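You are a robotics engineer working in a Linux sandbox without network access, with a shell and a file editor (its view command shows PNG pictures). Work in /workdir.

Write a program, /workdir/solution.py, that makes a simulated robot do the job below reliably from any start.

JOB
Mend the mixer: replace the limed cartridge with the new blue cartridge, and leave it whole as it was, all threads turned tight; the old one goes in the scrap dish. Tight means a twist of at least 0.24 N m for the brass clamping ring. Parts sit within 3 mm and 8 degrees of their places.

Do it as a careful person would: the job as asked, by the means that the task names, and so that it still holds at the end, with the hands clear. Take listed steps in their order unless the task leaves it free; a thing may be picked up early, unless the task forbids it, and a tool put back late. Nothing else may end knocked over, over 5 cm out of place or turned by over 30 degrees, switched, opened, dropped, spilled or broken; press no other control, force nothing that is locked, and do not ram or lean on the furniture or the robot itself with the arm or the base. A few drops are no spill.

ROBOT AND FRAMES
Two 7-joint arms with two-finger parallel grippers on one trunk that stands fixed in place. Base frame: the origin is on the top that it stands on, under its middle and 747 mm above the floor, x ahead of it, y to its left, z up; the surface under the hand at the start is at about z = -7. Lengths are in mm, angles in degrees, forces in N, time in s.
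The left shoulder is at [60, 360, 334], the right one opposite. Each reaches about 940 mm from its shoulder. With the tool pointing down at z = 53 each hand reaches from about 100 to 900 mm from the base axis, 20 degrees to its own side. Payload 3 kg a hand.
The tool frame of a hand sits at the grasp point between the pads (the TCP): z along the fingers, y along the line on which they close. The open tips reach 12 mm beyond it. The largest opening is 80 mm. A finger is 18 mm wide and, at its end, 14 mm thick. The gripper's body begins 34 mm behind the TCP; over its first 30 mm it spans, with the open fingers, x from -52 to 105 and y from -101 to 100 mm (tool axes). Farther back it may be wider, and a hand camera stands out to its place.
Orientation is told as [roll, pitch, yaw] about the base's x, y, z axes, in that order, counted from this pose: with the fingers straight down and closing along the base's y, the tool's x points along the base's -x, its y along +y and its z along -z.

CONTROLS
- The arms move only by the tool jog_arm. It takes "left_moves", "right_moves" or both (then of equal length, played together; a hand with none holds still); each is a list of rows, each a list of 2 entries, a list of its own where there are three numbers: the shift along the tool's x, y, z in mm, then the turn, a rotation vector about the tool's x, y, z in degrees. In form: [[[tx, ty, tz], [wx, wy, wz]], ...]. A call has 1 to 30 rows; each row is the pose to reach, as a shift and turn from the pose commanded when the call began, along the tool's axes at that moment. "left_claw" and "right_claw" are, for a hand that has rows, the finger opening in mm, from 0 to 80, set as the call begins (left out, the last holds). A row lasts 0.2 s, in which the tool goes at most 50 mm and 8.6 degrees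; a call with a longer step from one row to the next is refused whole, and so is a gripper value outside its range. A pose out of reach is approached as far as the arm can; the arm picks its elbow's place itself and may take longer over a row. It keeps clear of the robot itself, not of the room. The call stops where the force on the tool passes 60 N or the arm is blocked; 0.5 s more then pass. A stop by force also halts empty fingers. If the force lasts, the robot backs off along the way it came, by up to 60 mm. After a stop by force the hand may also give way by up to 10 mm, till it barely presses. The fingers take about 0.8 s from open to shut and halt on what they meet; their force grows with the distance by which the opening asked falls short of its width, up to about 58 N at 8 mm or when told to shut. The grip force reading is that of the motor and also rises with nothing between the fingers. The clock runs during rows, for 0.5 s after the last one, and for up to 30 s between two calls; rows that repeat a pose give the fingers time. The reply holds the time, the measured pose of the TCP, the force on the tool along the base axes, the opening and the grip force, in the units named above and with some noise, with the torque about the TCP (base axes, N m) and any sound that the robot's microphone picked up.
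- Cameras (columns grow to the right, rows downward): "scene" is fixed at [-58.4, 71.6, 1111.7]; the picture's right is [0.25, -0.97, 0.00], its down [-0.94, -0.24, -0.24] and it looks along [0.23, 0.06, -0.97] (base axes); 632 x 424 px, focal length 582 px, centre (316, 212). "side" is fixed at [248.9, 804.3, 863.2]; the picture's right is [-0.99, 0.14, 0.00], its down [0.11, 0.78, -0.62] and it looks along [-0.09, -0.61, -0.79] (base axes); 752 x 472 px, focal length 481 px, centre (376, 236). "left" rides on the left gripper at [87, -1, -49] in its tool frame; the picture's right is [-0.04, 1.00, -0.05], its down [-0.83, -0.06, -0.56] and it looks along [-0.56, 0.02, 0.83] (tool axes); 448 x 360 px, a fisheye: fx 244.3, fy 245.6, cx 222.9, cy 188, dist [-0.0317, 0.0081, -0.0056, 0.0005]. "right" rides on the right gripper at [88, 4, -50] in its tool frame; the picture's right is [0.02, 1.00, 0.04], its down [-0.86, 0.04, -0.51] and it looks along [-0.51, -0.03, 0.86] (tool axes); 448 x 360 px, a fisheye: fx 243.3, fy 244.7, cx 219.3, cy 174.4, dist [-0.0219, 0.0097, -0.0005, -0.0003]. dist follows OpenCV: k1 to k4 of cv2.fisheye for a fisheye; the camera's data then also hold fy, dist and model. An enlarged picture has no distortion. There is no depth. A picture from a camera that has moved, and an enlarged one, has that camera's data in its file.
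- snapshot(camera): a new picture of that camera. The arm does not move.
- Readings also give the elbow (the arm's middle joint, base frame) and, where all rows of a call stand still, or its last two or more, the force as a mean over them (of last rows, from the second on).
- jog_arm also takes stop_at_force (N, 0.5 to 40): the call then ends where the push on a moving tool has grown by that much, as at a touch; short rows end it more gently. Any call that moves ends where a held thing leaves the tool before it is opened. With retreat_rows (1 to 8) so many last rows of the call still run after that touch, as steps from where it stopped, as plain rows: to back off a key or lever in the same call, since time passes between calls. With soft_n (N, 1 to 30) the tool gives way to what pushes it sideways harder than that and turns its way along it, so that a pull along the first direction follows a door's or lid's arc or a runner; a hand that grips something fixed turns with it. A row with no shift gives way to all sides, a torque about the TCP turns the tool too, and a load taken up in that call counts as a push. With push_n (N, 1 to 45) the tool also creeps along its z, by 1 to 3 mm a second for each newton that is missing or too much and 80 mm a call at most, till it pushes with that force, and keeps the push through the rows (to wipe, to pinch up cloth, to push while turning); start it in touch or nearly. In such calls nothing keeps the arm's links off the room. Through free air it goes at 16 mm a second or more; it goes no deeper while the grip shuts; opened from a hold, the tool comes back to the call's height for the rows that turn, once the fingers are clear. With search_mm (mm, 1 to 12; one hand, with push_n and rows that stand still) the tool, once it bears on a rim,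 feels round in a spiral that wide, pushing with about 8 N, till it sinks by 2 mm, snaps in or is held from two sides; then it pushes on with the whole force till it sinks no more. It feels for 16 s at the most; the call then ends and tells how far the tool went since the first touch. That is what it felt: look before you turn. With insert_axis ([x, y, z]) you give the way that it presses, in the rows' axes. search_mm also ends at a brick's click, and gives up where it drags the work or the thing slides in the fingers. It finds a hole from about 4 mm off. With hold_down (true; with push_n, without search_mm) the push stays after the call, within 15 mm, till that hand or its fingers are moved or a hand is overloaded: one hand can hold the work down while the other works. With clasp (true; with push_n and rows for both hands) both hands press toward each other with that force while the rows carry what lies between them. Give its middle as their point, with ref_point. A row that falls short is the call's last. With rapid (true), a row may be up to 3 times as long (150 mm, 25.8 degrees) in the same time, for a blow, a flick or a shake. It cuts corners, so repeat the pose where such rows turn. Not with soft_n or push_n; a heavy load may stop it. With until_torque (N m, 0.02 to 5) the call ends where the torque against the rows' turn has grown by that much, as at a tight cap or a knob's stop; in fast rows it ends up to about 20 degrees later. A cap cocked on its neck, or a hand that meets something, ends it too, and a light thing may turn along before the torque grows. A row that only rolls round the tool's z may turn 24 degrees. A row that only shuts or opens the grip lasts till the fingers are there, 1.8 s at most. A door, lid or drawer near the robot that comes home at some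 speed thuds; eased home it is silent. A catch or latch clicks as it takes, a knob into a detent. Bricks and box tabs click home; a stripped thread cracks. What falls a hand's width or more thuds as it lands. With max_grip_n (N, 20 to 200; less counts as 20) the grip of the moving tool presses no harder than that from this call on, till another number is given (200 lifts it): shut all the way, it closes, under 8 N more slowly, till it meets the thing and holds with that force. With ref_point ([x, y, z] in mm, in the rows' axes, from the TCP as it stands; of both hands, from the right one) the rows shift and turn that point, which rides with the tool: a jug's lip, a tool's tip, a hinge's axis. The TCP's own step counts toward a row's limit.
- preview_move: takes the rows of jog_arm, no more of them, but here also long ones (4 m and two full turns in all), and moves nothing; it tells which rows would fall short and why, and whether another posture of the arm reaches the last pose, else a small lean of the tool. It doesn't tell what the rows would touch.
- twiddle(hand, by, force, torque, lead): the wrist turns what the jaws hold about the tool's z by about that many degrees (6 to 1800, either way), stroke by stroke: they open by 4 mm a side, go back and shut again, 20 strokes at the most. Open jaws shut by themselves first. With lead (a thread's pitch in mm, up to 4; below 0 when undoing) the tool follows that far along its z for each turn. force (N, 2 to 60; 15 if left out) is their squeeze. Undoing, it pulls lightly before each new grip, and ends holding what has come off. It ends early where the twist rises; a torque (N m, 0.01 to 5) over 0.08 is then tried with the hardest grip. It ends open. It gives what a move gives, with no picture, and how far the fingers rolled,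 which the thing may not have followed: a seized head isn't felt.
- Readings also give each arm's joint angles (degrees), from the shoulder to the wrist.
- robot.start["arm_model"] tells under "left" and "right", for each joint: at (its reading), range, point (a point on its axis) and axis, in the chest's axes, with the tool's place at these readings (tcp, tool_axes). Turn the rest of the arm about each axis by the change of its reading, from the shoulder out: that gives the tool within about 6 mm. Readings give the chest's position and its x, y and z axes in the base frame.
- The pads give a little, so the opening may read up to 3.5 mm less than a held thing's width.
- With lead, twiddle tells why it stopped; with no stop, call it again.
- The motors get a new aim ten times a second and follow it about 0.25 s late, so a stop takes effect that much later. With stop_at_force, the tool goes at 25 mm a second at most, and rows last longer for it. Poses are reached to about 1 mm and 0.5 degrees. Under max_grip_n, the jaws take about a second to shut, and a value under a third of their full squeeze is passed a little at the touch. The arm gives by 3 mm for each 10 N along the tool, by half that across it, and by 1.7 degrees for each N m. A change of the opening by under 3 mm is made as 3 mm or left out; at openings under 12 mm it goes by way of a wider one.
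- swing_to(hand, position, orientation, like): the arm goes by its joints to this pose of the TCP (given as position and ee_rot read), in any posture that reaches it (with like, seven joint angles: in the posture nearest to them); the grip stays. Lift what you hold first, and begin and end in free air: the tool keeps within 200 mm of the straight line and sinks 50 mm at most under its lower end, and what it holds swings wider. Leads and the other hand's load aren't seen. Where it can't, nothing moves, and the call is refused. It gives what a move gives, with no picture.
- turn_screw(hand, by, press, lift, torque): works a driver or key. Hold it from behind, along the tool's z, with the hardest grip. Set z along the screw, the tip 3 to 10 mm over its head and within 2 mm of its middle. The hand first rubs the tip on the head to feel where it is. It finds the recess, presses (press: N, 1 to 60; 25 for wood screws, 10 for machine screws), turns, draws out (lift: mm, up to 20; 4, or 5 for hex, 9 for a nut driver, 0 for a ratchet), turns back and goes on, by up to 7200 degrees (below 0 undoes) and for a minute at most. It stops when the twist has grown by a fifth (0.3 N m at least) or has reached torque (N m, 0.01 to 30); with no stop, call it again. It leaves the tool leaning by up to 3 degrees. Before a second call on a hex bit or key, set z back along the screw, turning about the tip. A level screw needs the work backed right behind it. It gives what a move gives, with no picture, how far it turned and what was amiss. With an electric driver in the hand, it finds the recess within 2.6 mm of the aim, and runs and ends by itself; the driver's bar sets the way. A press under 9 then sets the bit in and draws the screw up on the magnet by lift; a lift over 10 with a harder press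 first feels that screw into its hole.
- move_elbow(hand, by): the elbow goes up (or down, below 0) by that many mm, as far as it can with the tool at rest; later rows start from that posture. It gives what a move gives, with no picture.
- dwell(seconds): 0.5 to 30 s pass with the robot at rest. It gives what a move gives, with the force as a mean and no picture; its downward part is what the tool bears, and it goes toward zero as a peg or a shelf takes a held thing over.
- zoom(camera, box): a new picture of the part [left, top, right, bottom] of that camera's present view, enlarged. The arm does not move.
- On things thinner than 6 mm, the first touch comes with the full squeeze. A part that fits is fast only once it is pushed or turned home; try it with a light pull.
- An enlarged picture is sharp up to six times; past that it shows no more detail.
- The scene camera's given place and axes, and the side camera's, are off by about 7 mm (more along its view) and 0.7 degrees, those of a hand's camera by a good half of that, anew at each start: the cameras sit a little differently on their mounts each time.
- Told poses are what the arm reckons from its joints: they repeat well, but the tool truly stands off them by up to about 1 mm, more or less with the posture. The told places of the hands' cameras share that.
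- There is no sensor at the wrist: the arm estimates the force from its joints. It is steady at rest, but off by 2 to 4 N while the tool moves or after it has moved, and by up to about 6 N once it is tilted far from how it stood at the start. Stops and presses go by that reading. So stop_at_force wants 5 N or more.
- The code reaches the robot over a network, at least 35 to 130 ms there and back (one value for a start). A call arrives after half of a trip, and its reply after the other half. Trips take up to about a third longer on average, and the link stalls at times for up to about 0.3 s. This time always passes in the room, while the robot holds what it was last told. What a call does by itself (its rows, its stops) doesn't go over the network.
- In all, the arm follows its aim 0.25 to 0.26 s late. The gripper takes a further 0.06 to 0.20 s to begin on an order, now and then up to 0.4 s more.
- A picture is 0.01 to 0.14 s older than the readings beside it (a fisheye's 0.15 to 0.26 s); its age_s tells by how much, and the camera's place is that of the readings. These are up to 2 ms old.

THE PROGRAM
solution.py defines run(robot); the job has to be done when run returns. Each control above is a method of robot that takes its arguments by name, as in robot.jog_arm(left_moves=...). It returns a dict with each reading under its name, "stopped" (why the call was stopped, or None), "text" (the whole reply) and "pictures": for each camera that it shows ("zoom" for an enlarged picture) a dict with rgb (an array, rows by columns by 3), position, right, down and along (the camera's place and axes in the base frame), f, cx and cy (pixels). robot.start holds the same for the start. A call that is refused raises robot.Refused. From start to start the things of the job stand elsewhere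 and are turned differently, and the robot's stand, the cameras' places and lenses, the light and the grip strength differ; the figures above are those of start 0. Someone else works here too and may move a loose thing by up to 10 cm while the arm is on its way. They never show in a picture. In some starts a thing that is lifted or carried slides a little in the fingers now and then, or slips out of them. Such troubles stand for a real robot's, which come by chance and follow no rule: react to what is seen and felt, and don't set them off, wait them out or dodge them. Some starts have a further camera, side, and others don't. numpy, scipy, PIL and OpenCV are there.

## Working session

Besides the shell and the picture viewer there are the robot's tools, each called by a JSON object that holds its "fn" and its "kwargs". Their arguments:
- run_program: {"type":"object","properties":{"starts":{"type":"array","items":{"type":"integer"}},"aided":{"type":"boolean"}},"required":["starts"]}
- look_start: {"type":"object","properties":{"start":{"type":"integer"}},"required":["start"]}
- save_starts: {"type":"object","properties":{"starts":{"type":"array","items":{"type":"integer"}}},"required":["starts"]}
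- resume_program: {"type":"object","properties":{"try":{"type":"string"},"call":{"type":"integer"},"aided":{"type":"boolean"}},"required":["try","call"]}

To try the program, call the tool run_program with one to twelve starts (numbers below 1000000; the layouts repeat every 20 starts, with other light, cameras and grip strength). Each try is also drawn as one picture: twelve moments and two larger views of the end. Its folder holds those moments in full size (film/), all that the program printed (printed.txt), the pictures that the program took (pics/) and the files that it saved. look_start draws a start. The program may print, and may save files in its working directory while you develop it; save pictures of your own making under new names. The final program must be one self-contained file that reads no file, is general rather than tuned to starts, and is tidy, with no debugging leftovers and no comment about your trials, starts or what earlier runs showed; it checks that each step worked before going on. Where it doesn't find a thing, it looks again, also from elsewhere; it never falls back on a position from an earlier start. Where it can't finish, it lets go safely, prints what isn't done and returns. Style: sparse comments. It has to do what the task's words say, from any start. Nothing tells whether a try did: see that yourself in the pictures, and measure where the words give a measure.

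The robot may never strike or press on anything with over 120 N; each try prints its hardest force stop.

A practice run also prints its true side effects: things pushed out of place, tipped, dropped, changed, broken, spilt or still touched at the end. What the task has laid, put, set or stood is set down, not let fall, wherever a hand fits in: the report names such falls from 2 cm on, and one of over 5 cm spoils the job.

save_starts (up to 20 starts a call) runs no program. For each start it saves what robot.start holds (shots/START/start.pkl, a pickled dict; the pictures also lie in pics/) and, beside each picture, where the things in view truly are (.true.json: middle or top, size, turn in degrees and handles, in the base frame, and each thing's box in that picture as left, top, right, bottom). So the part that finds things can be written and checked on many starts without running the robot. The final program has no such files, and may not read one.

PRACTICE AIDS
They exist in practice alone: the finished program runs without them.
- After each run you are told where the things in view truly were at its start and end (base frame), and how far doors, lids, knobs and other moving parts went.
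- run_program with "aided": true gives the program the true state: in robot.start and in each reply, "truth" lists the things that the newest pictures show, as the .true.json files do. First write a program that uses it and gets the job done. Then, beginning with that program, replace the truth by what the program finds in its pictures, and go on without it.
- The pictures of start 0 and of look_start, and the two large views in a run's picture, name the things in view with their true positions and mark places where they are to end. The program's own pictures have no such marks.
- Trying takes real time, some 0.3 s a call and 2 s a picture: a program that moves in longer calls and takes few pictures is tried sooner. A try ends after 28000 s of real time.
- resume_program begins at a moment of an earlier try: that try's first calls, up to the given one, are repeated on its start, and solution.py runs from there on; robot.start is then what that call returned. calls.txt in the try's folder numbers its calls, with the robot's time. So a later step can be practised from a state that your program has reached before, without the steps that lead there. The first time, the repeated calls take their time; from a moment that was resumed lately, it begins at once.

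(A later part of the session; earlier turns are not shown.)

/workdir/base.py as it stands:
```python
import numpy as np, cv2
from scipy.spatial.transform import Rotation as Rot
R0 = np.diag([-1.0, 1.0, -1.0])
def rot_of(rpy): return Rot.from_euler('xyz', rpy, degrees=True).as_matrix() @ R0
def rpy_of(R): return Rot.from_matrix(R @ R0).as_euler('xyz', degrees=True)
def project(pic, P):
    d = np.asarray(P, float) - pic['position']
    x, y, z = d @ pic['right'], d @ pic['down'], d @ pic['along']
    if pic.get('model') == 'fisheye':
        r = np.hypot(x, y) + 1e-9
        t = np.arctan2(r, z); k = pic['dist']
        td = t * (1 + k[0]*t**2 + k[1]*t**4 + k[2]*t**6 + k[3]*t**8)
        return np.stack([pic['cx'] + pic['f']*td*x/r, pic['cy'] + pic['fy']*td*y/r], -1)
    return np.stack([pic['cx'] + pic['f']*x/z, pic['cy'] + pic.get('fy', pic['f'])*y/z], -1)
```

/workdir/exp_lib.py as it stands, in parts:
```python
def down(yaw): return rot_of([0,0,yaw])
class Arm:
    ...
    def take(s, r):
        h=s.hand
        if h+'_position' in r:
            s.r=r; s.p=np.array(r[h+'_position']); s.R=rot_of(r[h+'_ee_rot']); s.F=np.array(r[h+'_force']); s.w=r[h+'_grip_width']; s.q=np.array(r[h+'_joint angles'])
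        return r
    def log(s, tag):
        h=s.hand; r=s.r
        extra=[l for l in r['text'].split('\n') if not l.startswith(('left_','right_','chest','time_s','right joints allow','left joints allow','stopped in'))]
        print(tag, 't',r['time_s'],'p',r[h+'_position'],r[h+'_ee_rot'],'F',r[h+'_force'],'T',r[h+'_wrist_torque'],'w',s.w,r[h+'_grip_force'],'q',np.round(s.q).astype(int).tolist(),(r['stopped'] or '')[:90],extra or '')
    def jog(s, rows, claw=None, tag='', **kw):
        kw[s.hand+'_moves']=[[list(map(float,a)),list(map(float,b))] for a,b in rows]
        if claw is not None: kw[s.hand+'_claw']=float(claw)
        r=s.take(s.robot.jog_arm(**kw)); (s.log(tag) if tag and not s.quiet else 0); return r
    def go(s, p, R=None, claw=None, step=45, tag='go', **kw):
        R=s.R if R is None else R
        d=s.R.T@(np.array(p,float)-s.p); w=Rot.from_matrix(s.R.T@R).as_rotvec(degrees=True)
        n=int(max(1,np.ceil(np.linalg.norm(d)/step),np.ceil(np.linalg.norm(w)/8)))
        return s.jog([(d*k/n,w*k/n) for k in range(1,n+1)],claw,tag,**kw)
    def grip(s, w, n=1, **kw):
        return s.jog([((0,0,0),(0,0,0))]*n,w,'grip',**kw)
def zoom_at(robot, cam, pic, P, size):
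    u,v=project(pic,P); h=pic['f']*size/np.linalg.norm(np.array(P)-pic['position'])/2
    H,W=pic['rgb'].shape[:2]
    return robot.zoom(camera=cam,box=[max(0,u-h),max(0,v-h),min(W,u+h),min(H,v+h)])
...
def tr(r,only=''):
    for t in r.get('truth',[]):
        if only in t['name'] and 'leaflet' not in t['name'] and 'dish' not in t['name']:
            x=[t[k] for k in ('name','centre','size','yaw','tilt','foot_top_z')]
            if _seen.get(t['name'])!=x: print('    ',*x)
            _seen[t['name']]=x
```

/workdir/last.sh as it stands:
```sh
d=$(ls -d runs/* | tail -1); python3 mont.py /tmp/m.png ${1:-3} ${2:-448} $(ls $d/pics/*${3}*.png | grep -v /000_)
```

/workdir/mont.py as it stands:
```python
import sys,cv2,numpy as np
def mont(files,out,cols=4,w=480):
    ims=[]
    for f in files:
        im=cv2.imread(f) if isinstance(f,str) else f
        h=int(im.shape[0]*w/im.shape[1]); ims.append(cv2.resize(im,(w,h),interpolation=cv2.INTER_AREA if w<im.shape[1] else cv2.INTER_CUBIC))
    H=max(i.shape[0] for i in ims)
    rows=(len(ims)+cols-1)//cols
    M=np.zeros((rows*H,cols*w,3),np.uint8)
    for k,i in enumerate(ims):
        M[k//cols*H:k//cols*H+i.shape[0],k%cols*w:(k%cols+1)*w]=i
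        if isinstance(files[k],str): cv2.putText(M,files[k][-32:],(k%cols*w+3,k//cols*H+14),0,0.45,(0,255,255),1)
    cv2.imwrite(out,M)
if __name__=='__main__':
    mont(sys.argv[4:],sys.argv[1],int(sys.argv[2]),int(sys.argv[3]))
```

```bash
cd /workdir; head -8 runs/025_start16/printed.txt | cut -c1-700; python3 mont.py /tmp/m.png 3 448 runs/024_start16/pics/*zoom.png runs/025_start16/pics/*zoom.png
```

```text
start t 161.5 p [294.4, 2.7, 224.7] [0.0, 0.4, 7.1] F [-1.1, -1.7, -0.2] T [0.03, -0.16, -0.08] w 9.1 45.4 q [47, -10, 10, 148, 3, 43, 48]  
[114, -98, 225] [0. 0. 7.] {'stopped': None, 'text': 'every row is in reach', 'every row is in reach': ''}
[114, -98, 225] [ 0.  0. 80.] {'stopped': None, 'text': 'every row is in reach', 'every row is in reach': ''}
[114, -98, 60] [ 0.  0. 80.] {'stopped': None, 'text': 'every row is in reach', 'every row is in reach': ''}
[76, -157, 60] [ 0.  0. 80.] {'stopped': None, 'text': 'right hand would fall short: row 1 (row 1: joint 4 at its end (1 is at the shoulder); short by 83.0 mm and 19.0 degrees; no clear posture reaches the last pose from here; it does with the tool turned by [-12.0, -9.0, 0.0] degrees about the base axes)', 'right hand would fall short': 'row 1 (row 1: joint 4 at its end (1 is at the shoulder); short by 83.0 mm and 19.0 degrees; no clear posture reaches the last pose from here; it does with the tool turned by [-12.0, -9.0, 0.0] degrees about the base axes)'}
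[76, -157, 60] [  0.   0. 160.] {'stopped': None, 'text': 'right hand would fall short: row 1 (row 1: joint 4 at its end (1 is at the shoulder); short by 82.0 mm and 39.0 degrees; another posture of the arm reaches the last pose)', 'right hand would fall short': 'row 1 (row 1: joint 4 at its end (1 is at the shoulder); short by 82.0 mm and 39.0 degrees; another posture of the arm reaches the last pose)'}
[105, 138, 60] [ 0.  0. 90.] {'stopped': None, 'text': 'every row is in reach', 'every row is in reach': ''}
[20, 0, 200] [ 0.  0. 90.] {'stopped': None, 'text': "right hand would fall short: row 1 (row 1: the arm would meet the robot's body; short by 59.0 mm and 18.0 degrees; no clear posture reaches the last pose from here)", 'right hand would fall short': "row 1 (row 1: the arm would meet the robot's body; short by 59.0 mm and 18.0 degrees; no clear posture reaches the last pose from here)"}
```

View /tmp/m.png

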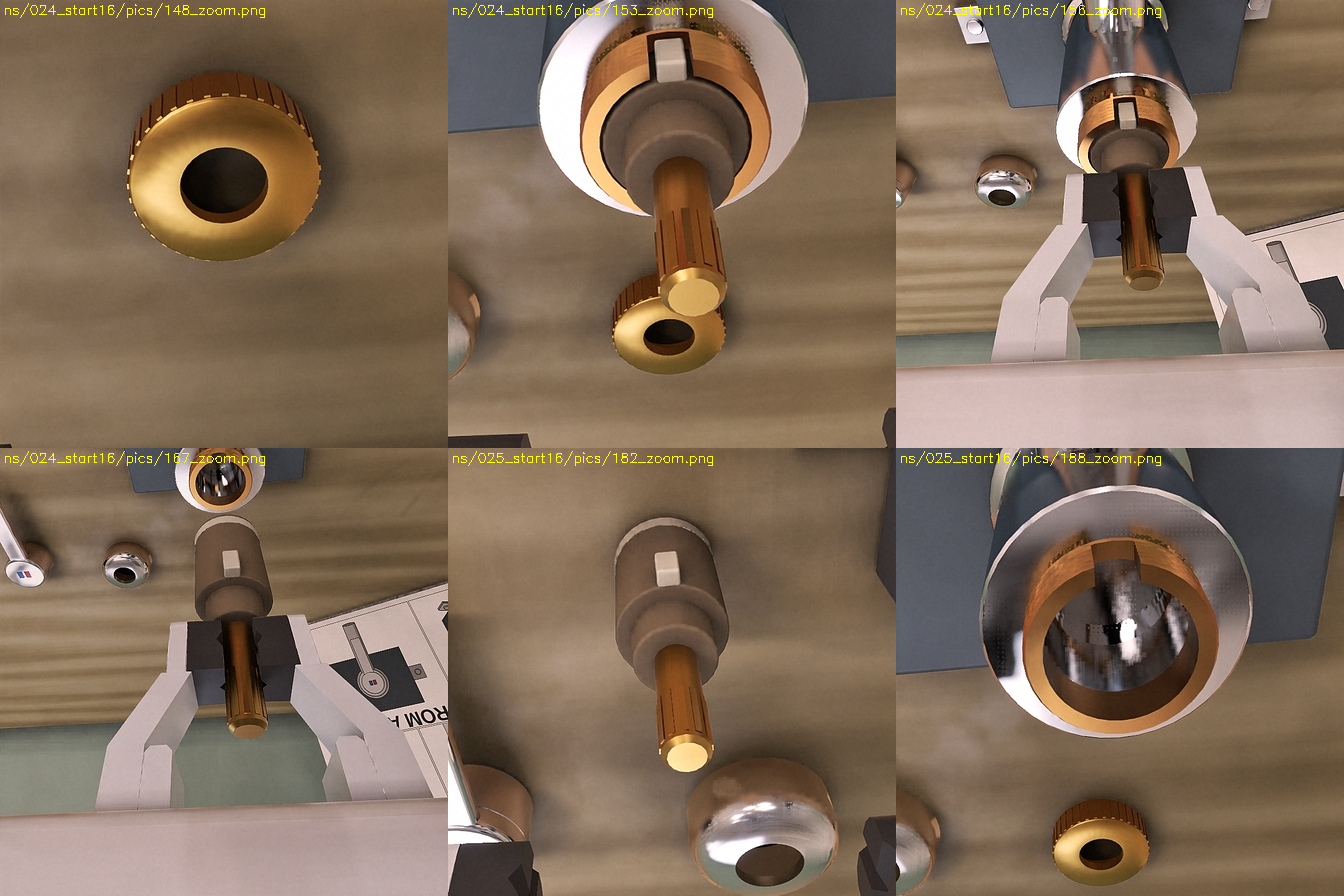

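```bash
cd /workdir; tail -1 runs/025_start16/calls.txt; cat > e.py <<'E'
def run(robot):
    a=Arm(robot,'right'); b=Arm(robot,'left')
    def t(n): tr(robot.zoom(camera='right',box=[110,150,340,330]),n)
    c=np.array([293.9,3.2,118]); R=down(7); tz=-3
    a.go([c[0]+30,c[1],300],R,tag=''); a.go([480,-400,350],R,tag='')
    b.take(robot.swing_to(hand='left',position=[330,0,300],orientation=[0,0,-51],like=[60,0,0,140,0,40,10])); b.log('swing')
    b.go([216,-183,300],down(-51),40,tag=''); b.go([216,-183,100],down(-51),tag=''); b.go([216.0,-184.0,57],down(-51),step=8)
    tr(robot.snapshot(camera='left'),'blue')
    b.grip(0,max_grip_n=50); b.go([216,-183,80],down(-51),tag=''); b.go([250,-70,80],down(7),tag='');b.go([250,-70,50],down(7),step=3,stop_at_force=5); b.grip(40)
    b.go([250,-70,300],down(7),tag=''); r=robot.snapshot(camera='left');tr(r,'blue'); b.go([400,500,480],down(7),tag='')
E
cat base.py exp_lib.py e.py > solution.py; cat > e.py <<'E'
def run(robot):
    a=Arm(robot,'right')
    def t(n): tr(robot.zoom(camera='right',box=[110,150,340,330]),n)
    c=np.array([293.9,3.2,118]); R=down(7); tz=-3
    def fetch(p,w):
        a.go([a.p[0],a.p[1],225],a.R,w,tag=''); a.go([p[0],p[1],225],R,tag=''); a.go([p[0],p[1],p[2]+25],R,tag=''); a.go(p,R,step=5,tag=''); a.grip(0,max_grip_n=50)
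        a.go([p[0],p[1],225],R,tag=''); a.go([c[0],c[1],225],R,tag='')
    fetch([350.1,-119.5,57],40)
    a.go([c[0],c[1],182],R,step=8,tag='')
    a.go([c[0],c[1],135],R,step=2,stop_at_force=8); t('limed')
    a.jog([((0,0,0),(0,0,0))]*10,push_n=15,tag='push'); t('limed')
    a.jog([((0,0,-1),(0,0,0))],tag='ease'); a.grip(40);t('limed')
    fetch([449.3,19.4,11],64)
    a.go([c[0],c[1],140],R,step=8,tag='')
    a.go([c[0],c[1],120],R,step=1,stop_at_force=6); t('ring')
    for k in range(2):
        a.jog([((0,0,0.05*j),(0,0,8*j)) for j in range(1,4)],tag='turn',until_torque=0.6); t('ring')
    a.grip(56); t('ring')
    for k in range(8):
        a.quiet=True
        a.grip(56)
        a.jog([((0,0,0),(0,0,-20*j)) for j in range(1,10)])
        a.go([c[0],c[1],125.5],a.R)
        a.grip(0)
        a.quiet=False
        r=a.jog([((0,0,0.05*j),(0,0,10*j)) for j in range(1,19)],tag='turn',until_torque=0.6); t('ring')
        if r['stopped']: break
    for k in range(3):
        a.jog([((0,0,0),(0,0,1))],tag='nudge'); t('ring')
E
cat base.py exp_lib.py e.py > solution.py
```

```text
152 173.1 s zoom
```

{"fn": "resume_program", "kwargs": {"try": "025_start16", "call": 150, "aided": true}}

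```text
start 16: the program ran to its end; ended at 276 s after 73 calls; force stops 0; side effects: mixer ring is still touched; picture: runs/026_start16/film.png
truly, at the start (base frame, mm): blue cartridge middle [216.0, -183.0, 35.0], turned -141.0 degrees; chrome shroud middle [294.0, 3.0, 118.0], turned -83.0 degrees; mixer lever middle [260.0, -1.0, 151.0], turned -83.0 degrees; scrap dish top [114.0, -98.0, 1.0], turned -179.0 degrees; basin mixer leaflet middle [550.0, 327.0, 122.0], turned -62.0 degrees
truly, at the end (base frame, mm): blue cartridge middle [216.0, -183.0, 35.0], turned -141.0 degrees; brass clamping ring middle [294.0, 3.0, 115.0], turned 140.0 degrees; chrome shroud middle [450.0, -80.0, 9.0], turned -82.0 degrees; mixer lever middle [415.0, -185.0, 10.0], turned -83.0 degrees; limed cartridge middle [292.0, 3.0, 118.0], turned -89.0 degrees; scrap dish top [114.0, -98.0, 1.0], turned -179.0 degrees; red scrap dish middle [114.0, -98.0, 7.0], turned -179.0 degrees; basin mixer leaflet middle [550.0, 327.0, 122.0], turned -62.0 degrees
, 76]  
     brass clamping ring [294.0, 3.0, 119.0] [44.0, 44.0, 13.0] 77.0 0 [112.0, 126.0]
turn t 211.2 p [294.0, 3.2, 126.2] [0.0, 0.1, -40.9] F [-1.6, -4.2, 1.2] T [0.11, 0.0, 0.14] w 42.6 44.8 q [42, 4, 15, 150, -2, 26, 100]  
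     brass clamping ring [294.0, 3.0, 119.0] [44.0, 44.0, 13.0] 53.0 0 [112.0, 126.0]
grip t 212.2 p [294.0, 3.2, 126.2] [0.0, 0.1, -41.0] F [0.2, -0.3, -0.6] T [0.01, -0.01, 0.17] w 55.9 0.1 q [42, 4, 15, 150, -2, 26, 100]  
turn t 222.0 p [293.8, 3.4, 124.8] [0.0, 0.0, -41.1] F [-0.5, -1.1, 1.0] T [0.15, -0.03, 0.11] w 42.6 44.4 q [40, 4, 17, 150, -3, 26, 100]  
     brass clamping ring [294.0, 3.0, 118.0] [44.0, 44.0, 13.0] -127.0 0 [111.0, 125.0]
turn t 232.1 p [293.6, 3.4, 124.4] [0.2, 0.1, -41.3] F [-1.9, 3.8, 0.7] T [0.21, -0.27, 0.01] w 42.6 44.4 q [39, 4, 18, 151, -3, 25, 101]  
     brass clamping ring [294.0, 3.0, 117.0] [44.0, 44.0, 13.0] 52.0 0 [111.0, 124.0]
turn t 242.1 p [293.6, 3.4, 125.4] [0.1, 0.1, -40.8] F [-3.6, 0.7, 3.0] T [-0.12, -0.08, 0.1] w 42.6 44.9 q [38, 4, 19, 151, -3, 25, 100]  
     brass clamping ring [294.0, 3.0, 117.0] [44.0, 44.0, 13.0] -128.0 0 [110.0, 123.0]
turn t 252.9 p [294.2, 3.1, 124.5] [0.1, 0.0, -41.3] F [3.6, -1.4, 0.2] T [0.0, 0.14, 0.05] w 42.6 44.4 q [37, 4, 20, 151, -4, 25, 101]  
     brass clamping ring [294.0, 3.0, 116.0] [44.0, 44.0, 13.0] 52.0 0 [109.0, 122.0]
turn t 262.8 p [293.7, 3.3, 125.0] [0.1, 0.0, -40.8] F [-0.2, -0.7, 0.8] T [0.04, 0.04, 0.04] w 42.6 44.6 q [36, 4, 21, 150, -4, 25, 100]  
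     brass clamping ring [294.0, 3.0, 115.0] [44.0, 44.0, 13.0] -128.0 0 [108.0, 122.0]
turn t 272.4 p [294.3, 3.6, 125.0] [-0.1, 0.0, 32.1] F [0.8, -1.1, 0.1] T [0.09, 0.13, 0.09] w 41.8 40.3 q [31, 5, 26, 150, -5, 26, 29] stopped in row 12 (right hand): the torque grew by the amount asked; the commanded pose is 
     brass clamping ring [294.0, 3.0, 115.0] [44.0, 44.0, 13.0] 142.0 0 [108.0, 121.0]
nudge t 274.0 p [294.3, 3.6, 125.0] [-0.2, 0.0, 31.2] F [1.4, 0.6, 3.5] T [-0.23, 0.24, 0.03] w 41.8 40.7 q [31, 5, 26, 150, -5, 26, 30]  
     brass clamping ring [294.0, 3.0, 115.0] [44.0, 44.0, 13.0] 141.0 0 [108.0, 121.0]
nudge t 274.9 p [294.3, 3.6, 125.0] [-0.2, 0.0, 30.6] F [1.7, 0.0, 2.8] T [-0.22, 0.17, 0.24] w 41.8 39.8 q [31, 5, 26, 150, -5, 26, 30]  
     brass clamping ring [294.0, 3.0, 115.0] [44.0, 44.0, 13.0] 140.0 0 [108.0, 121.0]
nudge t 275.7 p [294.3, 3.6, 125.0] [-0.2, 0.0, 30.1] F [0.4, -0.8, 2.0] T [-0.13, 0.07, 0.6] w 41.8 40.1 q [31, 5, 26, 150, -5, 26, 31]
```

```bash
cd /workdir; head -12 runs/026_start16/printed.txt; tail -1 runs/026_start16/calls.txt; cat > e.py <<'E'
def run(robot):
    a=Arm(robot,'right')
    def t(n): tr(robot.zoom(camera='right',box=[110,150,340,330]),n)
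    c=np.array([293.9,3.2,118]); R=down(7); tz=-3
    def fetch(p,w):
        a.go([a.p[0],a.p[1],225],a.R,w,tag=''); a.go([p[0],p[1],225],R,tag=''); a.go([p[0],p[1],p[2]+25],R,tag=''); a.go(p,R,step=5,tag=''); a.grip(0,max_grip_n=50)
        a.go([p[0],p[1],225],R,tag=''); a.go([c[0],c[1],225],R,tag='')
    a.grip(70)
    fetch([450.2,-79.7,14.8],70)
    a.go([c[0],c[1],145],R,step=8,tag='')
    a.go([c[0],c[1],118],R,step=2,stop_at_force=8); t('shroud')
    for f in (15,25,35,45):
        r=a.jog([((0,0,0),(0,0,0))]*8,push_n=f,tag='push')
        if r.get('heard'): break
    t('shroud')
    a.jog([((0,0,-0.3*a.F[2]),(0,0,0))],tag='ease')
    a.jog([((0,0,-2),(0,0,0))],tag='pull');a.jog([((0,0,2),(0,0,0))],tag='back'); a.grip(70)
    fetch([450.4,-180.5,12.9],60)
    a.go([c[0],c[1],178],R,step=8,tag='')
    a.go([c[0],c[1],148],R,step=2,stop_at_force=8); t('lever')
    for f in (10,20,30):
        r=a.jog([((0,0,0),(0,0,0))]*8,push_n=f,tag='push')
        if r.get('heard'): break
    t('lever')
    a.jog([((0,0,-0.3*a.F[2]),(0,0,0))],tag='ease')
    a.jog([((0,0,-1),(0,0,0))],tag='pull');a.jog([((0,0,1),(0,0,0))],tag='back'); a.grip(60); t('lever')
    a.go([c[0],c[1],260],R,tag='')
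E
cat base.py exp_lib.py e.py > solution.py
```

```text
grip t 179.0 p [349.8, -119.3, 57.1] [0.2, -0.1, 7.1] F [-0.8, -0.4, 1.9] T [-0.04, -0.12, 0.05] w 9.1 44.4 q [38, 11, 1, 159, 0, 10, 33]  
go t 185.9 p [293.7, 3.2, 173.7] [0.0, 0.0, 7.1] F [-0.4, -0.6, 1.6] T [0.04, -0.03, 0.18] w 9.1 44.9 q [43, -4, 15, 150, 2, 34, 49] stopped in row 7 (right hand): the force on the tool changed by as much as was asked; the  
     limed cartridge [292.0, 3.0, 152.0] [26.0, 30.0, 77.0] -84.0 0 [113.0, 190.0]
push t 188.6 p [293.4, 3.1, 149.0] [0.0, 0.0, 6.6] F [0.4, 0.9, 4.6] T [-0.12, 0.15, 0.18] w 9.1 45.1 q [42, 0, 15, 150, 0, 30, 51]  
     limed cartridge [292.0, 3.0, 127.0] [26.0, 30.0, 77.0] -85.0 0 [88.0, 165.0]
ease t 189.4 p [293.5, 2.8, 148.8] [0.1, 0.1, 6.7] F [-1.8, 2.1, 2.0] T [0.0, 0.14, 0.19] w 9.1 45.1 q [42, 0, 15, 150, 0, 29, 50]  
grip t 191.4 p [293.6, 2.8, 148.8] [0.1, 0.1, 6.7] F [-0.3, 0.3, 1.8] T [-0.07, 0.03, 0.16] w 40.3 0.1 q [42, 0, 15, 150, 0, 29, 50]  
     limed cartridge [292.0, 3.0, 127.0] [26.0, 30.0, 77.0] -84.0 0 [88.0, 165.0]
grip t 199.0 p [449.7, 19.3, 10.8] [0.0, 0.0, 6.8] F [0.3, 0.6, 1.7] T [-0.02, 0.05, 0.05] w 42.6 45.0 q [38, 34, 5, 126, -9, 20, 44]  
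go t 208.5 p [294.0, 3.3, 126.4] [0.1, 0.1, 6.8] F [1.1, -0.5, -0.1] T [-0.04, 0.06, 0.1] w 42.6 44.6 q [39, 4, 18, 150, -3, 26, 52] stopped in row 16 (right hand): the force on the tool changed by as much as was asked; the 
     brass clamping ring [294.0, 3.0, 119.0] [44.0, 44.0, 13.0] 101.0 0 [112.0, 126.0]
turn t 209.8 p [294.0, 3.2, 126.3] [0.1, 0.1, -16.6] F [-0.4, 0.1, -0.7] T [-0.06, -0.05, 0.05] w 42.6 44.6 q [40, 4, 16, 150, -2, 26, 76]  
223 275.8 s zoom
```

{"fn": "resume_program", "kwargs": {"try": "026_start16", "call": 222, "aided": true}}

```text
start 16: the program ran to its end; ended at 337 s after 40 calls; force stops 0; side effects: none; picture: runs/027_start16/film.png
truly, at the start (base frame, mm): blue cartridge middle [216.0, -183.0, 35.0], turned -141.0 degrees; chrome shroud middle [294.0, 3.0, 118.0], turned -83.0 degrees; mixer lever middle [260.0, -1.0, 151.0], turned -83.0 degrees; scrap dish top [114.0, -98.0, 1.0], turned -179.0 degrees; basin mixer leaflet middle [550.0, 327.0, 122.0], turned -62.0 degrees
truly, at the end (base frame, mm): blue cartridge middle [216.0, -183.0, 35.0], turned -141.0 degrees; brass clamping ring middle [294.0, 3.0, 115.0], turned 140.0 degrees; chrome shroud middle [293.0, 3.0, 119.0], turned -82.0 degrees; mixer lever middle [260.0, -1.0, 151.0], turned -83.0 degrees; limed cartridge middle [292.0, 3.0, 118.0], turned -88.0 degrees; scrap dish top [114.0, -98.0, 1.0], turned -179.0 degrees; red scrap dish middle [114.0, -98.0, 7.0], turned -179.0 degrees; basin mixer leaflet middle [550.0, 327.0, 122.0], turned -62.0 degrees
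[-2.2, -4.3, 22.4] T [-0.12, 0.22, 0.07] w 49.8 44.5 q [26, 5, 30, 150, -5, 26, 54]  
push t 299.4 p [295.5, 4.1, 122.5] [0.2, 0.1, 7.0] F [-6.2, -9.8, 32.6] T [-0.06, 0.02, 0.14] w 49.8 44.6 q [26, 5, 30, 150, -6, 25, 54]  
push t 301.6 p [295.5, 4.2, 122.2] [0.3, -0.1, 7.0] F [-5.1, -12.8, 45.1] T [-0.1, 0.05, 0.12] w 49.8 45.2 q [26, 6, 30, 150, -6, 25, 54]  
     chrome shroud [294.0, 4.0, 119.0] [51.0, 51.0, 24.0] -82.0 0 [106.0, 131.0]
ease t 302.4 p [294.8, 3.6, 122.4] [0.2, 0.1, 7.0] F [2.1, -1.2, 5.1] T [0.02, 0.08, 0.11] w 49.8 45.0 q [26, 5, 30, 150, -6, 25, 54]  
pull t 303.2 p [295.1, 3.1, 122.6] [0.3, 0.3, 7.0] F [2.6, 1.1, 0.0] T [0.11, 0.1, 0.1] w 49.8 44.7 q [26, 5, 30, 150, -5, 25, 54]  
back t 303.9 p [295.0, 3.6, 122.5] [0.2, 0.2, 6.9] F [1.1, -2.2, 4.8] T [0.08, -0.1, 0.14] w 49.8 45.3 q [26, 5, 30, 150, -6, 25, 54]  
grip t 306.0 p [295.0, 3.6, 122.5] [0.1, 0.1, 6.9] F [-1.1, -1.0, 0.1] T [0.08, -0.12, 0.09] w 69.9 0.1 q [27, 5, 30, 150, -6, 25, 54]  
grip t 316.2 p [449.8, -180.3, 13.0] [-0.1, 0.1, 7.1] F [1.2, -0.1, -1.2] T [0.1, 0.07, 0.13] w 40.3 45.4 q [18, 24, 4, 147, -12, 9, 27]  
go t 325.0 p [294.6, 3.4, 155.3] [0.2, -0.1, 6.7] F [-1.1, -0.3, -1.6] T [0.04, -0.09, 0.14] w 40.3 45.2 q [24, -1, 33, 150, 1, 30, 50] stopped in row 15 (right hand): the force on the tool changed by as much as was asked; the 
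     mixer lever [260.0, -1.0, 152.0] [40.0, 108.0, 27.0] -83.0 0 [139.0, 166.0]
push t 327.2 p [294.7, 3.6, 155.2] [0.2, -0.2, 6.7] F [-1.1, -0.2, 9.3] T [-0.13, -0.03, 0.14] w 40.3 44.9 q [24, -1, 33, 150, 1, 30, 50]  
push t 329.4 p [294.9, 3.7, 155.1] [0.2, -0.2, 6.7] F [-2.9, -3.5, 18.0] T [-0.17, 0.0, 0.15] w 40.3 45.3 q [24, -1, 33, 150, 1, 30, 50]  
push t 331.6 p [294.5, 3.5, 154.4] [0.1, -0.2, 6.6] F [-2.9, -11.2, 28.9] T [-0.1, 0.1, 0.18] w 40.3 44.9 q [24, -1, 33, 150, 1, 30, 50]  ['heard: snap']
     mixer lever [260.0, -1.0, 151.0] [40.0, 108.0, 27.0] -83.0 0 [138.0, 165.0]
ease t 332.4 p [294.5, 3.5, 154.4] [0.1, -0.2, 6.6] F [1.9, -3.1, 3.4] T [0.03, -0.08, 0.19] w 40.3 44.6 q [24, -1, 33, 150, 1, 30, 50]  
pull t 333.2 p [294.5, 3.4, 154.4] [0.1, -0.2, 6.6] F [2.8, -1.8, 0.4] T [0.03, -0.02, 0.17] w 40.3 44.7 q [24, -1, 33, 150, 1, 30, 50]  
back t 334.0 p [294.4, 3.5, 154.4] [0.1, -0.2, 6.6] F [1.8, -3.1, 3.5] T [0.02, -0.05, 0.16] w 40.3 45.1 q [24, -1, 33, 150, 1, 30, 50]  
grip t 335.6 p [294.4, 3.4, 154.3] [0.1, -0.2, 6.6] F [0.2, -0.4, 0.6] T [0.06, 0.01, 0.17] w 60.4 0.0 q [24, -1, 33, 150, 1, 30, 50]
```

```bash
cd /workdir; head -6 runs/027_start16/printed.txt; sed -n 228,236p runs/027_start16/calls.txt | tr '\n' ';'; cat > e.py <<'E'
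def run(robot):
    a=Arm(robot,'right'); a.log('start')
    def t(n): tr(robot.zoom(camera='right',box=[110,150,340,330]),n)
    t('shroud')
    c=np.array([293.9,3.2,118]); R=down(7); tz=-3
    a.go([c[0],c[1],118],R,step=1.5,stop_at_force=6); t('shroud')
    u=np.array([234,363,0])/432
    for k in range(8):
        d=np.array([a.F[0]*.12,a.F[1]*.12,-2.0])-u*0.4
        r=a.jog([(a.R.T@d,(0,0,0))]*2,tag='press')
        if r.get('heard') or a.F[2]>45: break
    t('shroud')
E
cat base.py exp_lib.py e.py > solution.py
```

```text
grip t 276.9 p [294.2, 3.4, 123.8] [-0.2, 0.0, 29.1] F [0.2, -1.4, 0.2] T [0.12, 0.04, 0.01] w 69.5 0.1 q [31, 5, 26, 150, -5, 26, 32]  
grip t 284.2 p [450.5, -79.6, 15.1] [0.0, 0.1, 7.1] F [0.7, -1.3, 0.6] T [0.2, 0.05, 0.21] w 49.8 44.7 q [25, 28, 8, 138, -16, 15, 40]  
go t 292.8 p [294.5, 3.4, 125.3] [0.2, 0.3, 7.0] F [0.7, -1.5, 1.3] T [0.06, 0.1, 0.17] w 49.8 44.7 q [26, 5, 30, 150, -4, 26, 53] stopped in row 12 (right hand): the force on the tool changed by as much as was asked; the 
     chrome shroud [294.0, 3.0, 119.0] [51.0, 51.0, 24.0] -83.0 0 [107.0, 132.0]
push t 295.1 p [295.0, 3.6, 125.2] [0.2, 0.1, 7.1] F [0.2, -1.9, 12.5] T [0.03, 0.0, -0.02] w 49.8 45.0 q [26, 5, 30, 150, -5, 26, 54]  
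push t 297.2 p [295.0, 3.7, 125.1] [0.2, 0.1, 7.1] F [-2.2, -4.3, 22.4] T [-0.12, 0.22, 0.07] w 49.8 44.5 q [26, 5, 30, 150, -5, 26, 54]  
228 284.2 s jog_arm;229 285.8 s jog_arm;230 287.2 s jog_arm;231 289.7 s jog_arm;232 292.8 s jog_arm;233 292.9 s zoom;234 295.1 s jog_arm;235 297.2 s jog_arm;236 299.4 s jog_arm;
```

{"fn": "resume_program", "kwargs": {"try": "027_start16", "call": 231, "aided": true}}

```text
start 16: the program ran to its end; ended at 301 s after 12 calls; force stops 0; side effects: mixer shroud is still touched; picture: runs/028_start16/film.png
truly, at the start (base frame, mm): blue cartridge middle [216.0, -183.0, 35.0], turned -141.0 degrees; chrome shroud middle [294.0, 3.0, 118.0], turned -83.0 degrees; mixer lever middle [260.0, -1.0, 151.0], turned -83.0 degrees; scrap dish top [114.0, -98.0, 1.0], turned -179.0 degrees; basin mixer leaflet middle [550.0, 327.0, 122.0], turned -62.0 degrees
truly, at the end (base frame, mm): blue cartridge middle [216.0, -183.0, 35.0], turned -141.0 degrees; brass clamping ring middle [294.0, 3.0, 115.0], turned 140.0 degrees; chrome shroud middle [294.0, 3.0, 119.0], turned -82.0 degrees; mixer lever middle [415.0, -185.0, 10.0], turned -83.0 degrees; limed cartridge middle [292.0, 3.0, 118.0], turned -89.0 degrees; scrap dish top [114.0, -98.0, 1.0], turned -179.0 degrees; red scrap dish middle [114.0, -98.0, 7.0], turned -179.0 degrees; basin mixer leaflet middle [550.0, 327.0, 122.0], turned -62.0 degrees
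start t 289.7 p [294.1, 3.5, 144.7] [-0.1, 0.0, 7.0] F [1.8, -1.4, 0.8] T [0.09, 0.13, 0.14] w 49.8 45.3 q [26, 1, 31, 150, -1, 29, 51]  
     chrome shroud [293.0, 3.0, 138.0] [51.0, 51.0, 24.0] -83.0 0 [126.0, 151.0]
go t 293.4 p [294.4, 3.5, 125.4] [0.2, 0.3, 7.0] F [-1.0, -1.2, 0.0] T [0.12, -0.16, 0.09] w 49.8 45.3 q [26, 5, 30, 150, -4, 26, 53] stopped in row 15 (right hand): the force on the tool changed by as much as was asked; the 
     chrome shroud [294.0, 3.0, 119.0] [51.0, 51.0, 24.0] -83.0 0 [107.0, 131.0]
press t 294.4 p [294.3, 3.2, 125.2] [0.2, 0.2, 7.0] F [0.6, 0.1, 5.5] T [-0.01, -0.06, 0.1] w 49.8 45.1 q [26, 5, 30, 150, -5, 26, 53]  
press t 295.4 p [294.4, 3.2, 125.2] [0.2, 0.1, 7.0] F [-0.5, 0.4, 12.2] T [-0.27, 0.09, 0.11] w 49.8 44.7 q [26, 5, 30, 150, -5, 26, 54]  
press t 296.4 p [294.7, 3.5, 125.1] [0.2, 0.1, 7.1] F [-3.0, -4.8, 20.2] T [-0.09, 0.07, 0.15] w 49.8 44.3 q [26, 5, 30, 150, -5, 25, 54]  
press t 297.3 p [294.6, 3.2, 125.1] [0.3, 0.0, 7.1] F [-1.2, -1.8, 19.8] T [0.05, 0.01, -0.09] w 49.8 44.5 q [26, 5, 30, 151, -5, 25, 54]  
press t 298.3 p [294.7, 3.2, 125.0] [0.4, -0.1, 7.1] F [3.0, 0.5, 15.4] T [0.13, 0.1, 0.1] w 49.8 44.6 q [26, 5, 30, 151, -5, 25, 54]  
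press t 299.3 p [295.1, 3.2, 124.8] [0.5, -0.3, 7.1] F [2.3, 0.2, 27.4] T [-0.11, 0.35, 0.08] w 49.8 45.6 q [26, 5, 30, 151, -5, 25, 54]  
press t 300.2 p [295.3, 3.3, 124.4] [0.5, -0.3, 7.1] F [0.0, -2.4, 33.2] T [-0.07, 0.18, 0.04] w 49.8 44.7 q [26, 5, 30, 151, -5, 25, 54]  
press t 301.2 p [295.1, 3.3, 122.8] [0.6, -0.3, 7.0] F [-0.3, 0.6, 34.4] T [-0.16, 0.14, 0.2] w 49.8 45.1 q [26, 5, 30, 151, -6, 24, 54]  
     chrome shroud [294.0, 3.0, 119.0] [51.0, 51.0, 24.0] -82.0 0 [106.0, 131.0]
```

```bash
cd /workdir; cat > e.py <<'E'
def run(robot):
    a=Arm(robot,'right')
    def t(n): tr(robot.zoom(camera='right',box=[110,100,340,330]),n)
    c=np.array([293.9,3.2,118]); R=down(7); tz=-3
    a.go([c[0],c[1],118],R,step=1.5,stop_at_force=6); t('shroud')
    a.grip(62); t('shroud')
    a.go([c[0],c[1],150],R,step=8,tag=''); a.grip(20)
    a.go([c[0],c[1],135],R,step=1.5,stop_at_force=6); t('shroud')
    u=np.array([234,363,0])/432
    for k in range(10):
        d=np.array([a.F[0]*.05,a.F[1]*.05,-2.0])-u*0.3
        r=a.jog([(a.R.T@d,(0,0,0))]*2,tag='press')
        if r.get('heard') or a.F[2]>48: break
    t('shroud')
E
cat base.py exp_lib.py e.py > solution.py
```

```text
(no output)
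```

{"fn": "resume_program", "kwargs": {"try": "027_start16", "call": 231, "aided": true}}

```text
start 16: the program ran to its end; ended at 307 s after 17 calls; force stops 0; side effects: mixer shroud is still touched; picture: runs/029_start16/film.png
truly, at the start (base frame, mm): blue cartridge middle [216.0, -183.0, 35.0], turned -141.0 degrees; chrome shroud middle [294.0, 3.0, 118.0], turned -83.0 degrees; mixer lever middle [260.0, -1.0, 151.0], turned -83.0 degrees; scrap dish top [114.0, -98.0, 1.0], turned -179.0 degrees; basin mixer leaflet middle [550.0, 327.0, 122.0], turned -62.0 degrees
truly, at the end (base frame, mm): blue cartridge middle [216.0, -183.0, 35.0], turned -141.0 degrees; brass clamping ring middle [294.0, 3.0, 115.0], turned 140.0 degrees; chrome shroud middle [294.0, 3.0, 118.0], turned -82.0 degrees; mixer lever middle [415.0, -185.0, 10.0], turned -83.0 degrees; limed cartridge middle [292.0, 3.0, 118.0], turned -89.0 degrees; scrap dish top [114.0, -98.0, 1.0], turned -179.0 degrees; red scrap dish middle [114.0, -98.0, 7.0], turned -179.0 degrees; basin mixer leaflet middle [550.0, 327.0, 122.0], turned -62.0 degrees
go t 293.4 p [294.6, 3.8, 125.3] [0.2, 0.3, 7.0] F [-0.6, -1.6, 1.8] T [0.16, -0.1, 0.06] w 49.8 45.3 q [26, 5, 30, 150, -5, 26, 53] stopped in row 15 (right hand): the force on the tool changed by as much as was asked; the 
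     chrome shroud [294.0, 4.0, 119.0] [51.0, 51.0, 24.0] -83.0 0 [107.0, 131.0]
grip t 294.5 p [294.6, 3.7, 125.2] [0.2, 0.3, 7.0] F [-0.6, -1.6, 1.0] T [0.16, -0.07, 0.05] w 61.9 0.0 q [26, 5, 30, 150, -5, 26, 53]  
grip t 297.6 p [293.7, 2.8, 149.7] [-0.1, -0.1, 7.1] F [0.1, 0.2, -2.4] T [-0.12, 0.04, -0.1] w 19.8 0.2 q [26, 0, 31, 150, 0, 30, 50]  
go t 299.5 p [293.3, 2.8, 143.5] [-0.1, -0.1, 7.1] F [1.7, -0.5, 0.7] T [-0.01, 0.23, 0.13] w 19.8 0.0 q [26, 1, 31, 151, -1, 28, 51] stopped in row 7 (right hand): the force on the tool changed by as much as was asked; the  
     chrome shroud [294.0, 3.0, 119.0] [51.0, 51.0, 24.0] -83.0 0 [107.0, 131.0]
press t 300.6 p [293.5, 3.1, 143.4] [0.0, -0.1, 7.1] F [0.4, -1.6, 5.2] T [-0.03, 0.21, 0.13] w 19.8 0.1 q [26, 1, 31, 150, -1, 28, 51]  
press t 301.5 p [293.6, 3.0, 143.4] [0.0, -0.2, 7.1] F [0.3, -1.8, 10.0] T [-0.04, 0.22, 0.12] w 19.8 0.0 q [26, 1, 31, 151, -2, 28, 51]  
press t 302.5 p [293.7, 3.1, 143.3] [0.0, -0.2, 7.1] F [-0.8, -3.5, 15.8] T [-0.09, 0.25, 0.12] w 19.8 0.0 q [26, 1, 31, 151, -2, 28, 51]  
press t 303.5 p [293.7, 3.0, 143.3] [0.1, -0.3, 7.1] F [-0.5, -3.1, 20.5] T [-0.09, 0.27, 0.13] w 19.8 0.2 q [26, 1, 31, 151, -2, 28, 51]  
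press t 304.4 p [293.8, 3.1, 143.2] [0.0, -0.3, 7.1] F [-1.6, -4.6, 26.0] T [-0.14, 0.3, 0.13] w 19.8 0.1 q [26, 1, 31, 151, -2, 28, 51]  
press t 305.4 p [293.7, 3.0, 143.2] [0.1, -0.3, 7.1] F [-1.2, -4.1, 30.8] T [-0.15, 0.3, 0.12] w 19.8 0.2 q [26, 1, 31, 151, -2, 28, 51]  
press t 306.4 p [293.7, 3.1, 143.1] [0.1, -0.4, 7.1] F [-2.3, -5.8, 36.5] T [-0.19, 0.3, 0.13] w 19.8 0.1 q [26, 1, 31, 151, -2, 28, 51]  
press t 307.4 p [293.7, 2.4, 142.2] [0.1, -0.4, 7.1] F [-2.1, -5.8, 39.7] T [-0.14, 0.29, 0.14] w 19.8 0.0 q [26, 1, 31, 151, -2, 28, 52]  ['heard: snap']
     chrome shroud [294.0, 3.0, 118.0] [51.0, 51.0, 24.0] -82.0 0 [106.0, 130.0]
```

```bash
cd /workdir
cat > e.py <<'E'
def run(robot):
    a=Arm(robot,'right')
    def t(): tr(robot.zoom(camera='right',box=[110,150,340,330]),'shroud')
    a.jog([((0,0,-5),(0,0,0))],tag='pull')
    for name,v,w in (('y2',(0,2,0),(0,0,0)),('rx1',(0,0,0),(1,0,0)),('y3.5',(0,3.5,0),(0,0,0)),('rx2.5',(0,0,0),(2.5,0,0)),('y5',(0,5,0),(0,0,0))):
        v=np.array(v);w=np.array(w)
        for sg in (1,-2,1):
            r=a.jog([(v*sg/2,w*sg/2),(v*sg,w*sg)],tag=name)
            if r.get('heard'): t(); return
    t()
E
cat base.py exp_lib.py e.py > solution.py
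```

```text
(no output)
```

{"fn": "resume_program", "kwargs": {"try": "012_start16", "call": 17, "aided": true}}

```text
start 16: the program ran to its end; ended at 28 s after 4 calls; force stops 0; side effects: mixer shroud is still touched; picture: runs/030_start16/film.png
truly, at the start (base frame, mm): blue cartridge middle [216.0, -183.0, 35.0], turned -141.0 degrees; chrome shroud middle [294.0, 3.0, 118.0], turned -83.0 degrees; mixer lever middle [260.0, -1.0, 151.0], turned -83.0 degrees; scrap dish top [114.0, -98.0, 1.0], turned -179.0 degrees; basin mixer leaflet middle [550.0, 327.0, 122.0], turned -62.0 degrees
truly, at the end (base frame, mm): blue cartridge middle [216.0, -183.0, 35.0], turned -141.0 degrees; brass clamping ring middle [294.0, 3.0, 115.0], turned -83.0 degrees; chrome shroud middle [294.0, 2.0, 123.0], turned -83.0 degrees; mixer lever middle [415.0, -185.0, 10.0], turned -83.0 degrees; limed cartridge middle [292.0, 3.0, 118.0], turned -83.0 degrees; scrap dish top [114.0, -98.0, 1.0], turned -179.0 degrees; red scrap dish middle [114.0, -98.0, 7.0], turned -179.0 degrees; basin mixer leaflet middle [550.0, 327.0, 122.0], turned -62.0 degrees
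pull t 25.8 p [294.5, 3.3, 123.0] [0.0, 0.3, 7.0] F [4.1, 5.7, -15.0] T [0.05, -0.11, 0.04] w 50.2 39.9 q [20, 6, 36, 150, -7, 26, 55]  
y2 t 26.8 p [294.5, 3.4, 122.9] [0.0, 0.3, 7.0] F [4.7, 1.0, -14.0] T [0.07, -0.12, 0.07] w 50.2 39.8 q [20, 6, 36, 150, -7, 26, 55]  
y2 t 27.8 p [294.9, 2.2, 128.0] [0.1, 0.2, 7.1] F [-1.0, 5.2, -1.5] T [0.11, 0.07, -0.1] w 50.2 40.3 q [20, 4, 36, 150, -5, 26, 54]  ['heard: pop']
     chrome shroud [294.0, 2.0, 123.0] [51.0, 51.0, 24.0] -83.0 0 [111.0, 135.0]
```

```bash
cd /workdir
cat > e.py <<'E'
import pickle
def run(robot):
    s=robot.start
    T={t['name']:t for t in s['truth']}
    A={h:Arm(robot,h) for h in ('left','right')}
    Arm.quiet=True
    c=np.array(T['chrome shroud']['centre']); c[2]=T['mixer lever']['foot_top_z'][1]
    D=[]
    mount={}
    for h,a in A.items():
        p=s['pictures'][h]; mount[h]=(a.R.T@(p['position']-a.p), a.R.T@np.array([p['right'],p['down'],p['along']]).T)
    def cam(a):
        p=dict(s['pictures'][a.hand]); t,M=mount[a.hand]; M=a.R@M
        p.update(position=a.p+a.R@t,right=M[:,0],down=M[:,1],along=M[:,2]); return p
    def keep(a,tag,r):
        D.append(dict(tag=tag,hand=a.hand,p=a.p,R=a.R,w=a.w,q=a.q,pic=list(r['pictures'].values())[0]))
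    def still(a): a.jog([((0,0,0),(0,0,0))])
    def park(a):
        sg=1 if a.hand=='left' else -1
        a.go([a.p[0],a.p[1],460]); a.go([400,450*sg,480],down(0))
    for a in A.values(): park(a)
    for h in ('right','left'):
        a=A[h]; sg=1 if h=='left' else -1
        a.go([300,-20*sg,430],rot_of([0,22,-50*sg])); still(a)
        for w in (80,40,12):
            a.grip(w,2); keep(a,'finger',robot.zoom(camera=h,box=[222-45-w*1.45,195,222+45+w*1.45,335]))
        a.grip(80)
        if h=='right':
            keep(a,'survey',robot.snapshot(camera=h))
        sh=np.array([60,360*sg]); d=c[:2]-sh; az=np.degrees(np.arctan2(d[1],d[0]))
        if np.linalg.norm(d)>370:
            for dy,pitch,roll,off in ((-60,0,0,(0,0,45)),(-60,15,0,(10,30,90)),(0,0,15,(0,-30,60)),(0,-12,0,(40,0,70)),(0,0,0,(0,0,130)),(60,0,-15,(-15,25,50)),(60,0,0,(30,-40,80)),(120,15,0,(0,0,45)),(120,0,0,(20,40,70)),(50,0,0,(0,0,100))):
                R=rot_of([roll,pitch,az-sg*dy])
                a.go(c-R@np.array(off,float),R); still(a)
                keep(a,'marks',zoom_at(robot,h,cam(a),c,56))
        park(a)
    pickle.dump(dict(D=D,T=T,mount=mount),open('data.pkl','wb'))
E
cat base.py exp_lib.py e.py > solution.py
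```

```text
(no output)
```

{"fn": "run_program", "kwargs": {"starts": [16,10,19,12], "aided": true}}

```text
start 16: the program ran to its end; ended at 86 s after 87 calls; force stops 0; side effects: none; picture: runs/031_start16/film.png
truly, at the start (base frame, mm): blue cartridge middle [216.0, -183.0, 35.0], turned -141.0 degrees; chrome shroud middle [294.0, 3.0, 118.0], turned -83.0 degrees; mixer lever middle [260.0, -1.0, 151.0], turned -83.0 degrees; scrap dish top [114.0, -98.0, 1.0], turned -179.0 degrees; basin mixer leaflet middle [550.0, 327.0, 122.0], turned -62.0 degrees
truly, at the end (base frame, mm): blue cartridge middle [216.0, -183.0, 35.0], turned -141.0 degrees; chrome shroud middle [294.0, 3.0, 118.0], turned -83.0 degrees; mixer lever middle [260.0, -1.0, 151.0], turned -83.0 degrees; scrap dish top [114.0, -98.0, 1.0], turned -179.0 degrees; basin mixer leaflet middle [550.0, 327.0, 122.0], turned -62.0 degrees

start 10: the program ran to its end; ended at 88 s after 87 calls; force stops 0; side effects: none; picture: runs/031_start10/film.png
truly, at the start (base frame, mm): blue cartridge middle [248.0, 99.0, 30.0], turned 16.0 degrees; chrome shroud middle [303.0, -49.0, 105.0], turned -75.0 degrees; mixer lever middle [274.0, -57.0, 135.0], turned -75.0 degrees; scrap dish top [216.0, -171.0, -1.0], turned -74.0 degrees; basin mixer leaflet middle [461.0, 413.0, 139.0], turned -82.0 degrees; red scrap dish middle [216.0, -171.0, 6.0], turned -74.0 degrees
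truly, at the end (base frame, mm): blue cartridge middle [248.0, 99.0, 30.0], turned 16.0 degrees; chrome shroud middle [303.0, -49.0, 105.0], turned -75.0 degrees; mixer lever middle [274.0, -57.0, 135.0], turned -75.0 degrees; scrap dish top [216.0, -171.0, -1.0], turned -74.0 degrees; basin mixer leaflet middle [461.0, 413.0, 139.0], turned -82.0 degrees

start 19: the program ran to its end; ended at 89 s after 87 calls; force stops 0; side effects: none; picture: runs/031_start19/film.png
truly, at the start (base frame, mm): blue cartridge middle [153.0, 62.0, 32.0], turned -121.0 degrees; chrome shroud middle [310.0, 47.0, 116.0], turned -83.0 degrees; mixer lever middle [275.0, 43.0, 151.0], turned -83.0 degrees; scrap dish top [412.0, -185.0, -3.0], turned -77.0 degrees; red scrap dish middle [412.0, -185.0, 4.0], turned -77.0 degrees; basin mixer leaflet middle [556.0, 479.0, 135.0], turned -83.0 degrees
truly, at the end (base frame, mm): blue cartridge middle [153.0, 62.0, 32.0], turned -121.0 degrees; chrome shroud middle [310.0, 47.0, 116.0], turned -83.0 degrees; mixer lever middle [275.0, 43.0, 151.0], turned -83.0 degrees; scrap dish top [412.0, -185.0, -3.0], turned -77.0 degrees; basin mixer leaflet middle [556.0, 479.0, 135.0], turned -83.0 degrees

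start 12: the program ran to its end; ended at 83 s after 87 calls; force stops 0; side effects: none; picture: runs/031_start12/film.png
truly, at the start (base frame, mm): blue cartridge middle [313.0, -82.0, 25.0], turned -164.0 degrees; chrome shroud middle [284.0, 53.0, 101.0], turned -76.0 degrees; mixer lever middle [253.0, 46.0, 132.0], turned -76.0 degrees; scrap dish top [131.0, -165.0, -6.0], turned -118.0 degrees; basin mixer leaflet middle [594.0, 316.0, 132.0], turned -79.0 degrees
truly, at the end (base frame, mm): blue cartridge middle [313.0, -82.0, 25.0], turned -164.0 degrees; chrome shroud middle [284.0, 53.0, 101.0], turned -76.0 degrees; mixer lever middle [253.0, 46.0, 132.0], turned -76.0 degrees; scrap dish top [131.0, -165.0, -6.0], turned -118.0 degrees
```

```bash
cd /workdir; ls runs/031_start16; python3 - <<'E'
import pickle,cv2
from mont import mont
ims=[]
for s in (16,10,19):
    D=pickle.load(open(f'runs/031_start{s}/data.pkl','rb'))['D']
    ims+=[D[i]['pic']['rgb'][...,::-1] for i in (0,2,3,5)]
mont(ims,'/tmp/m.png',4,400)
E
```

```text
calls.txt
data.pkl
film
film.png
pics
printed.txt
solution.py
```

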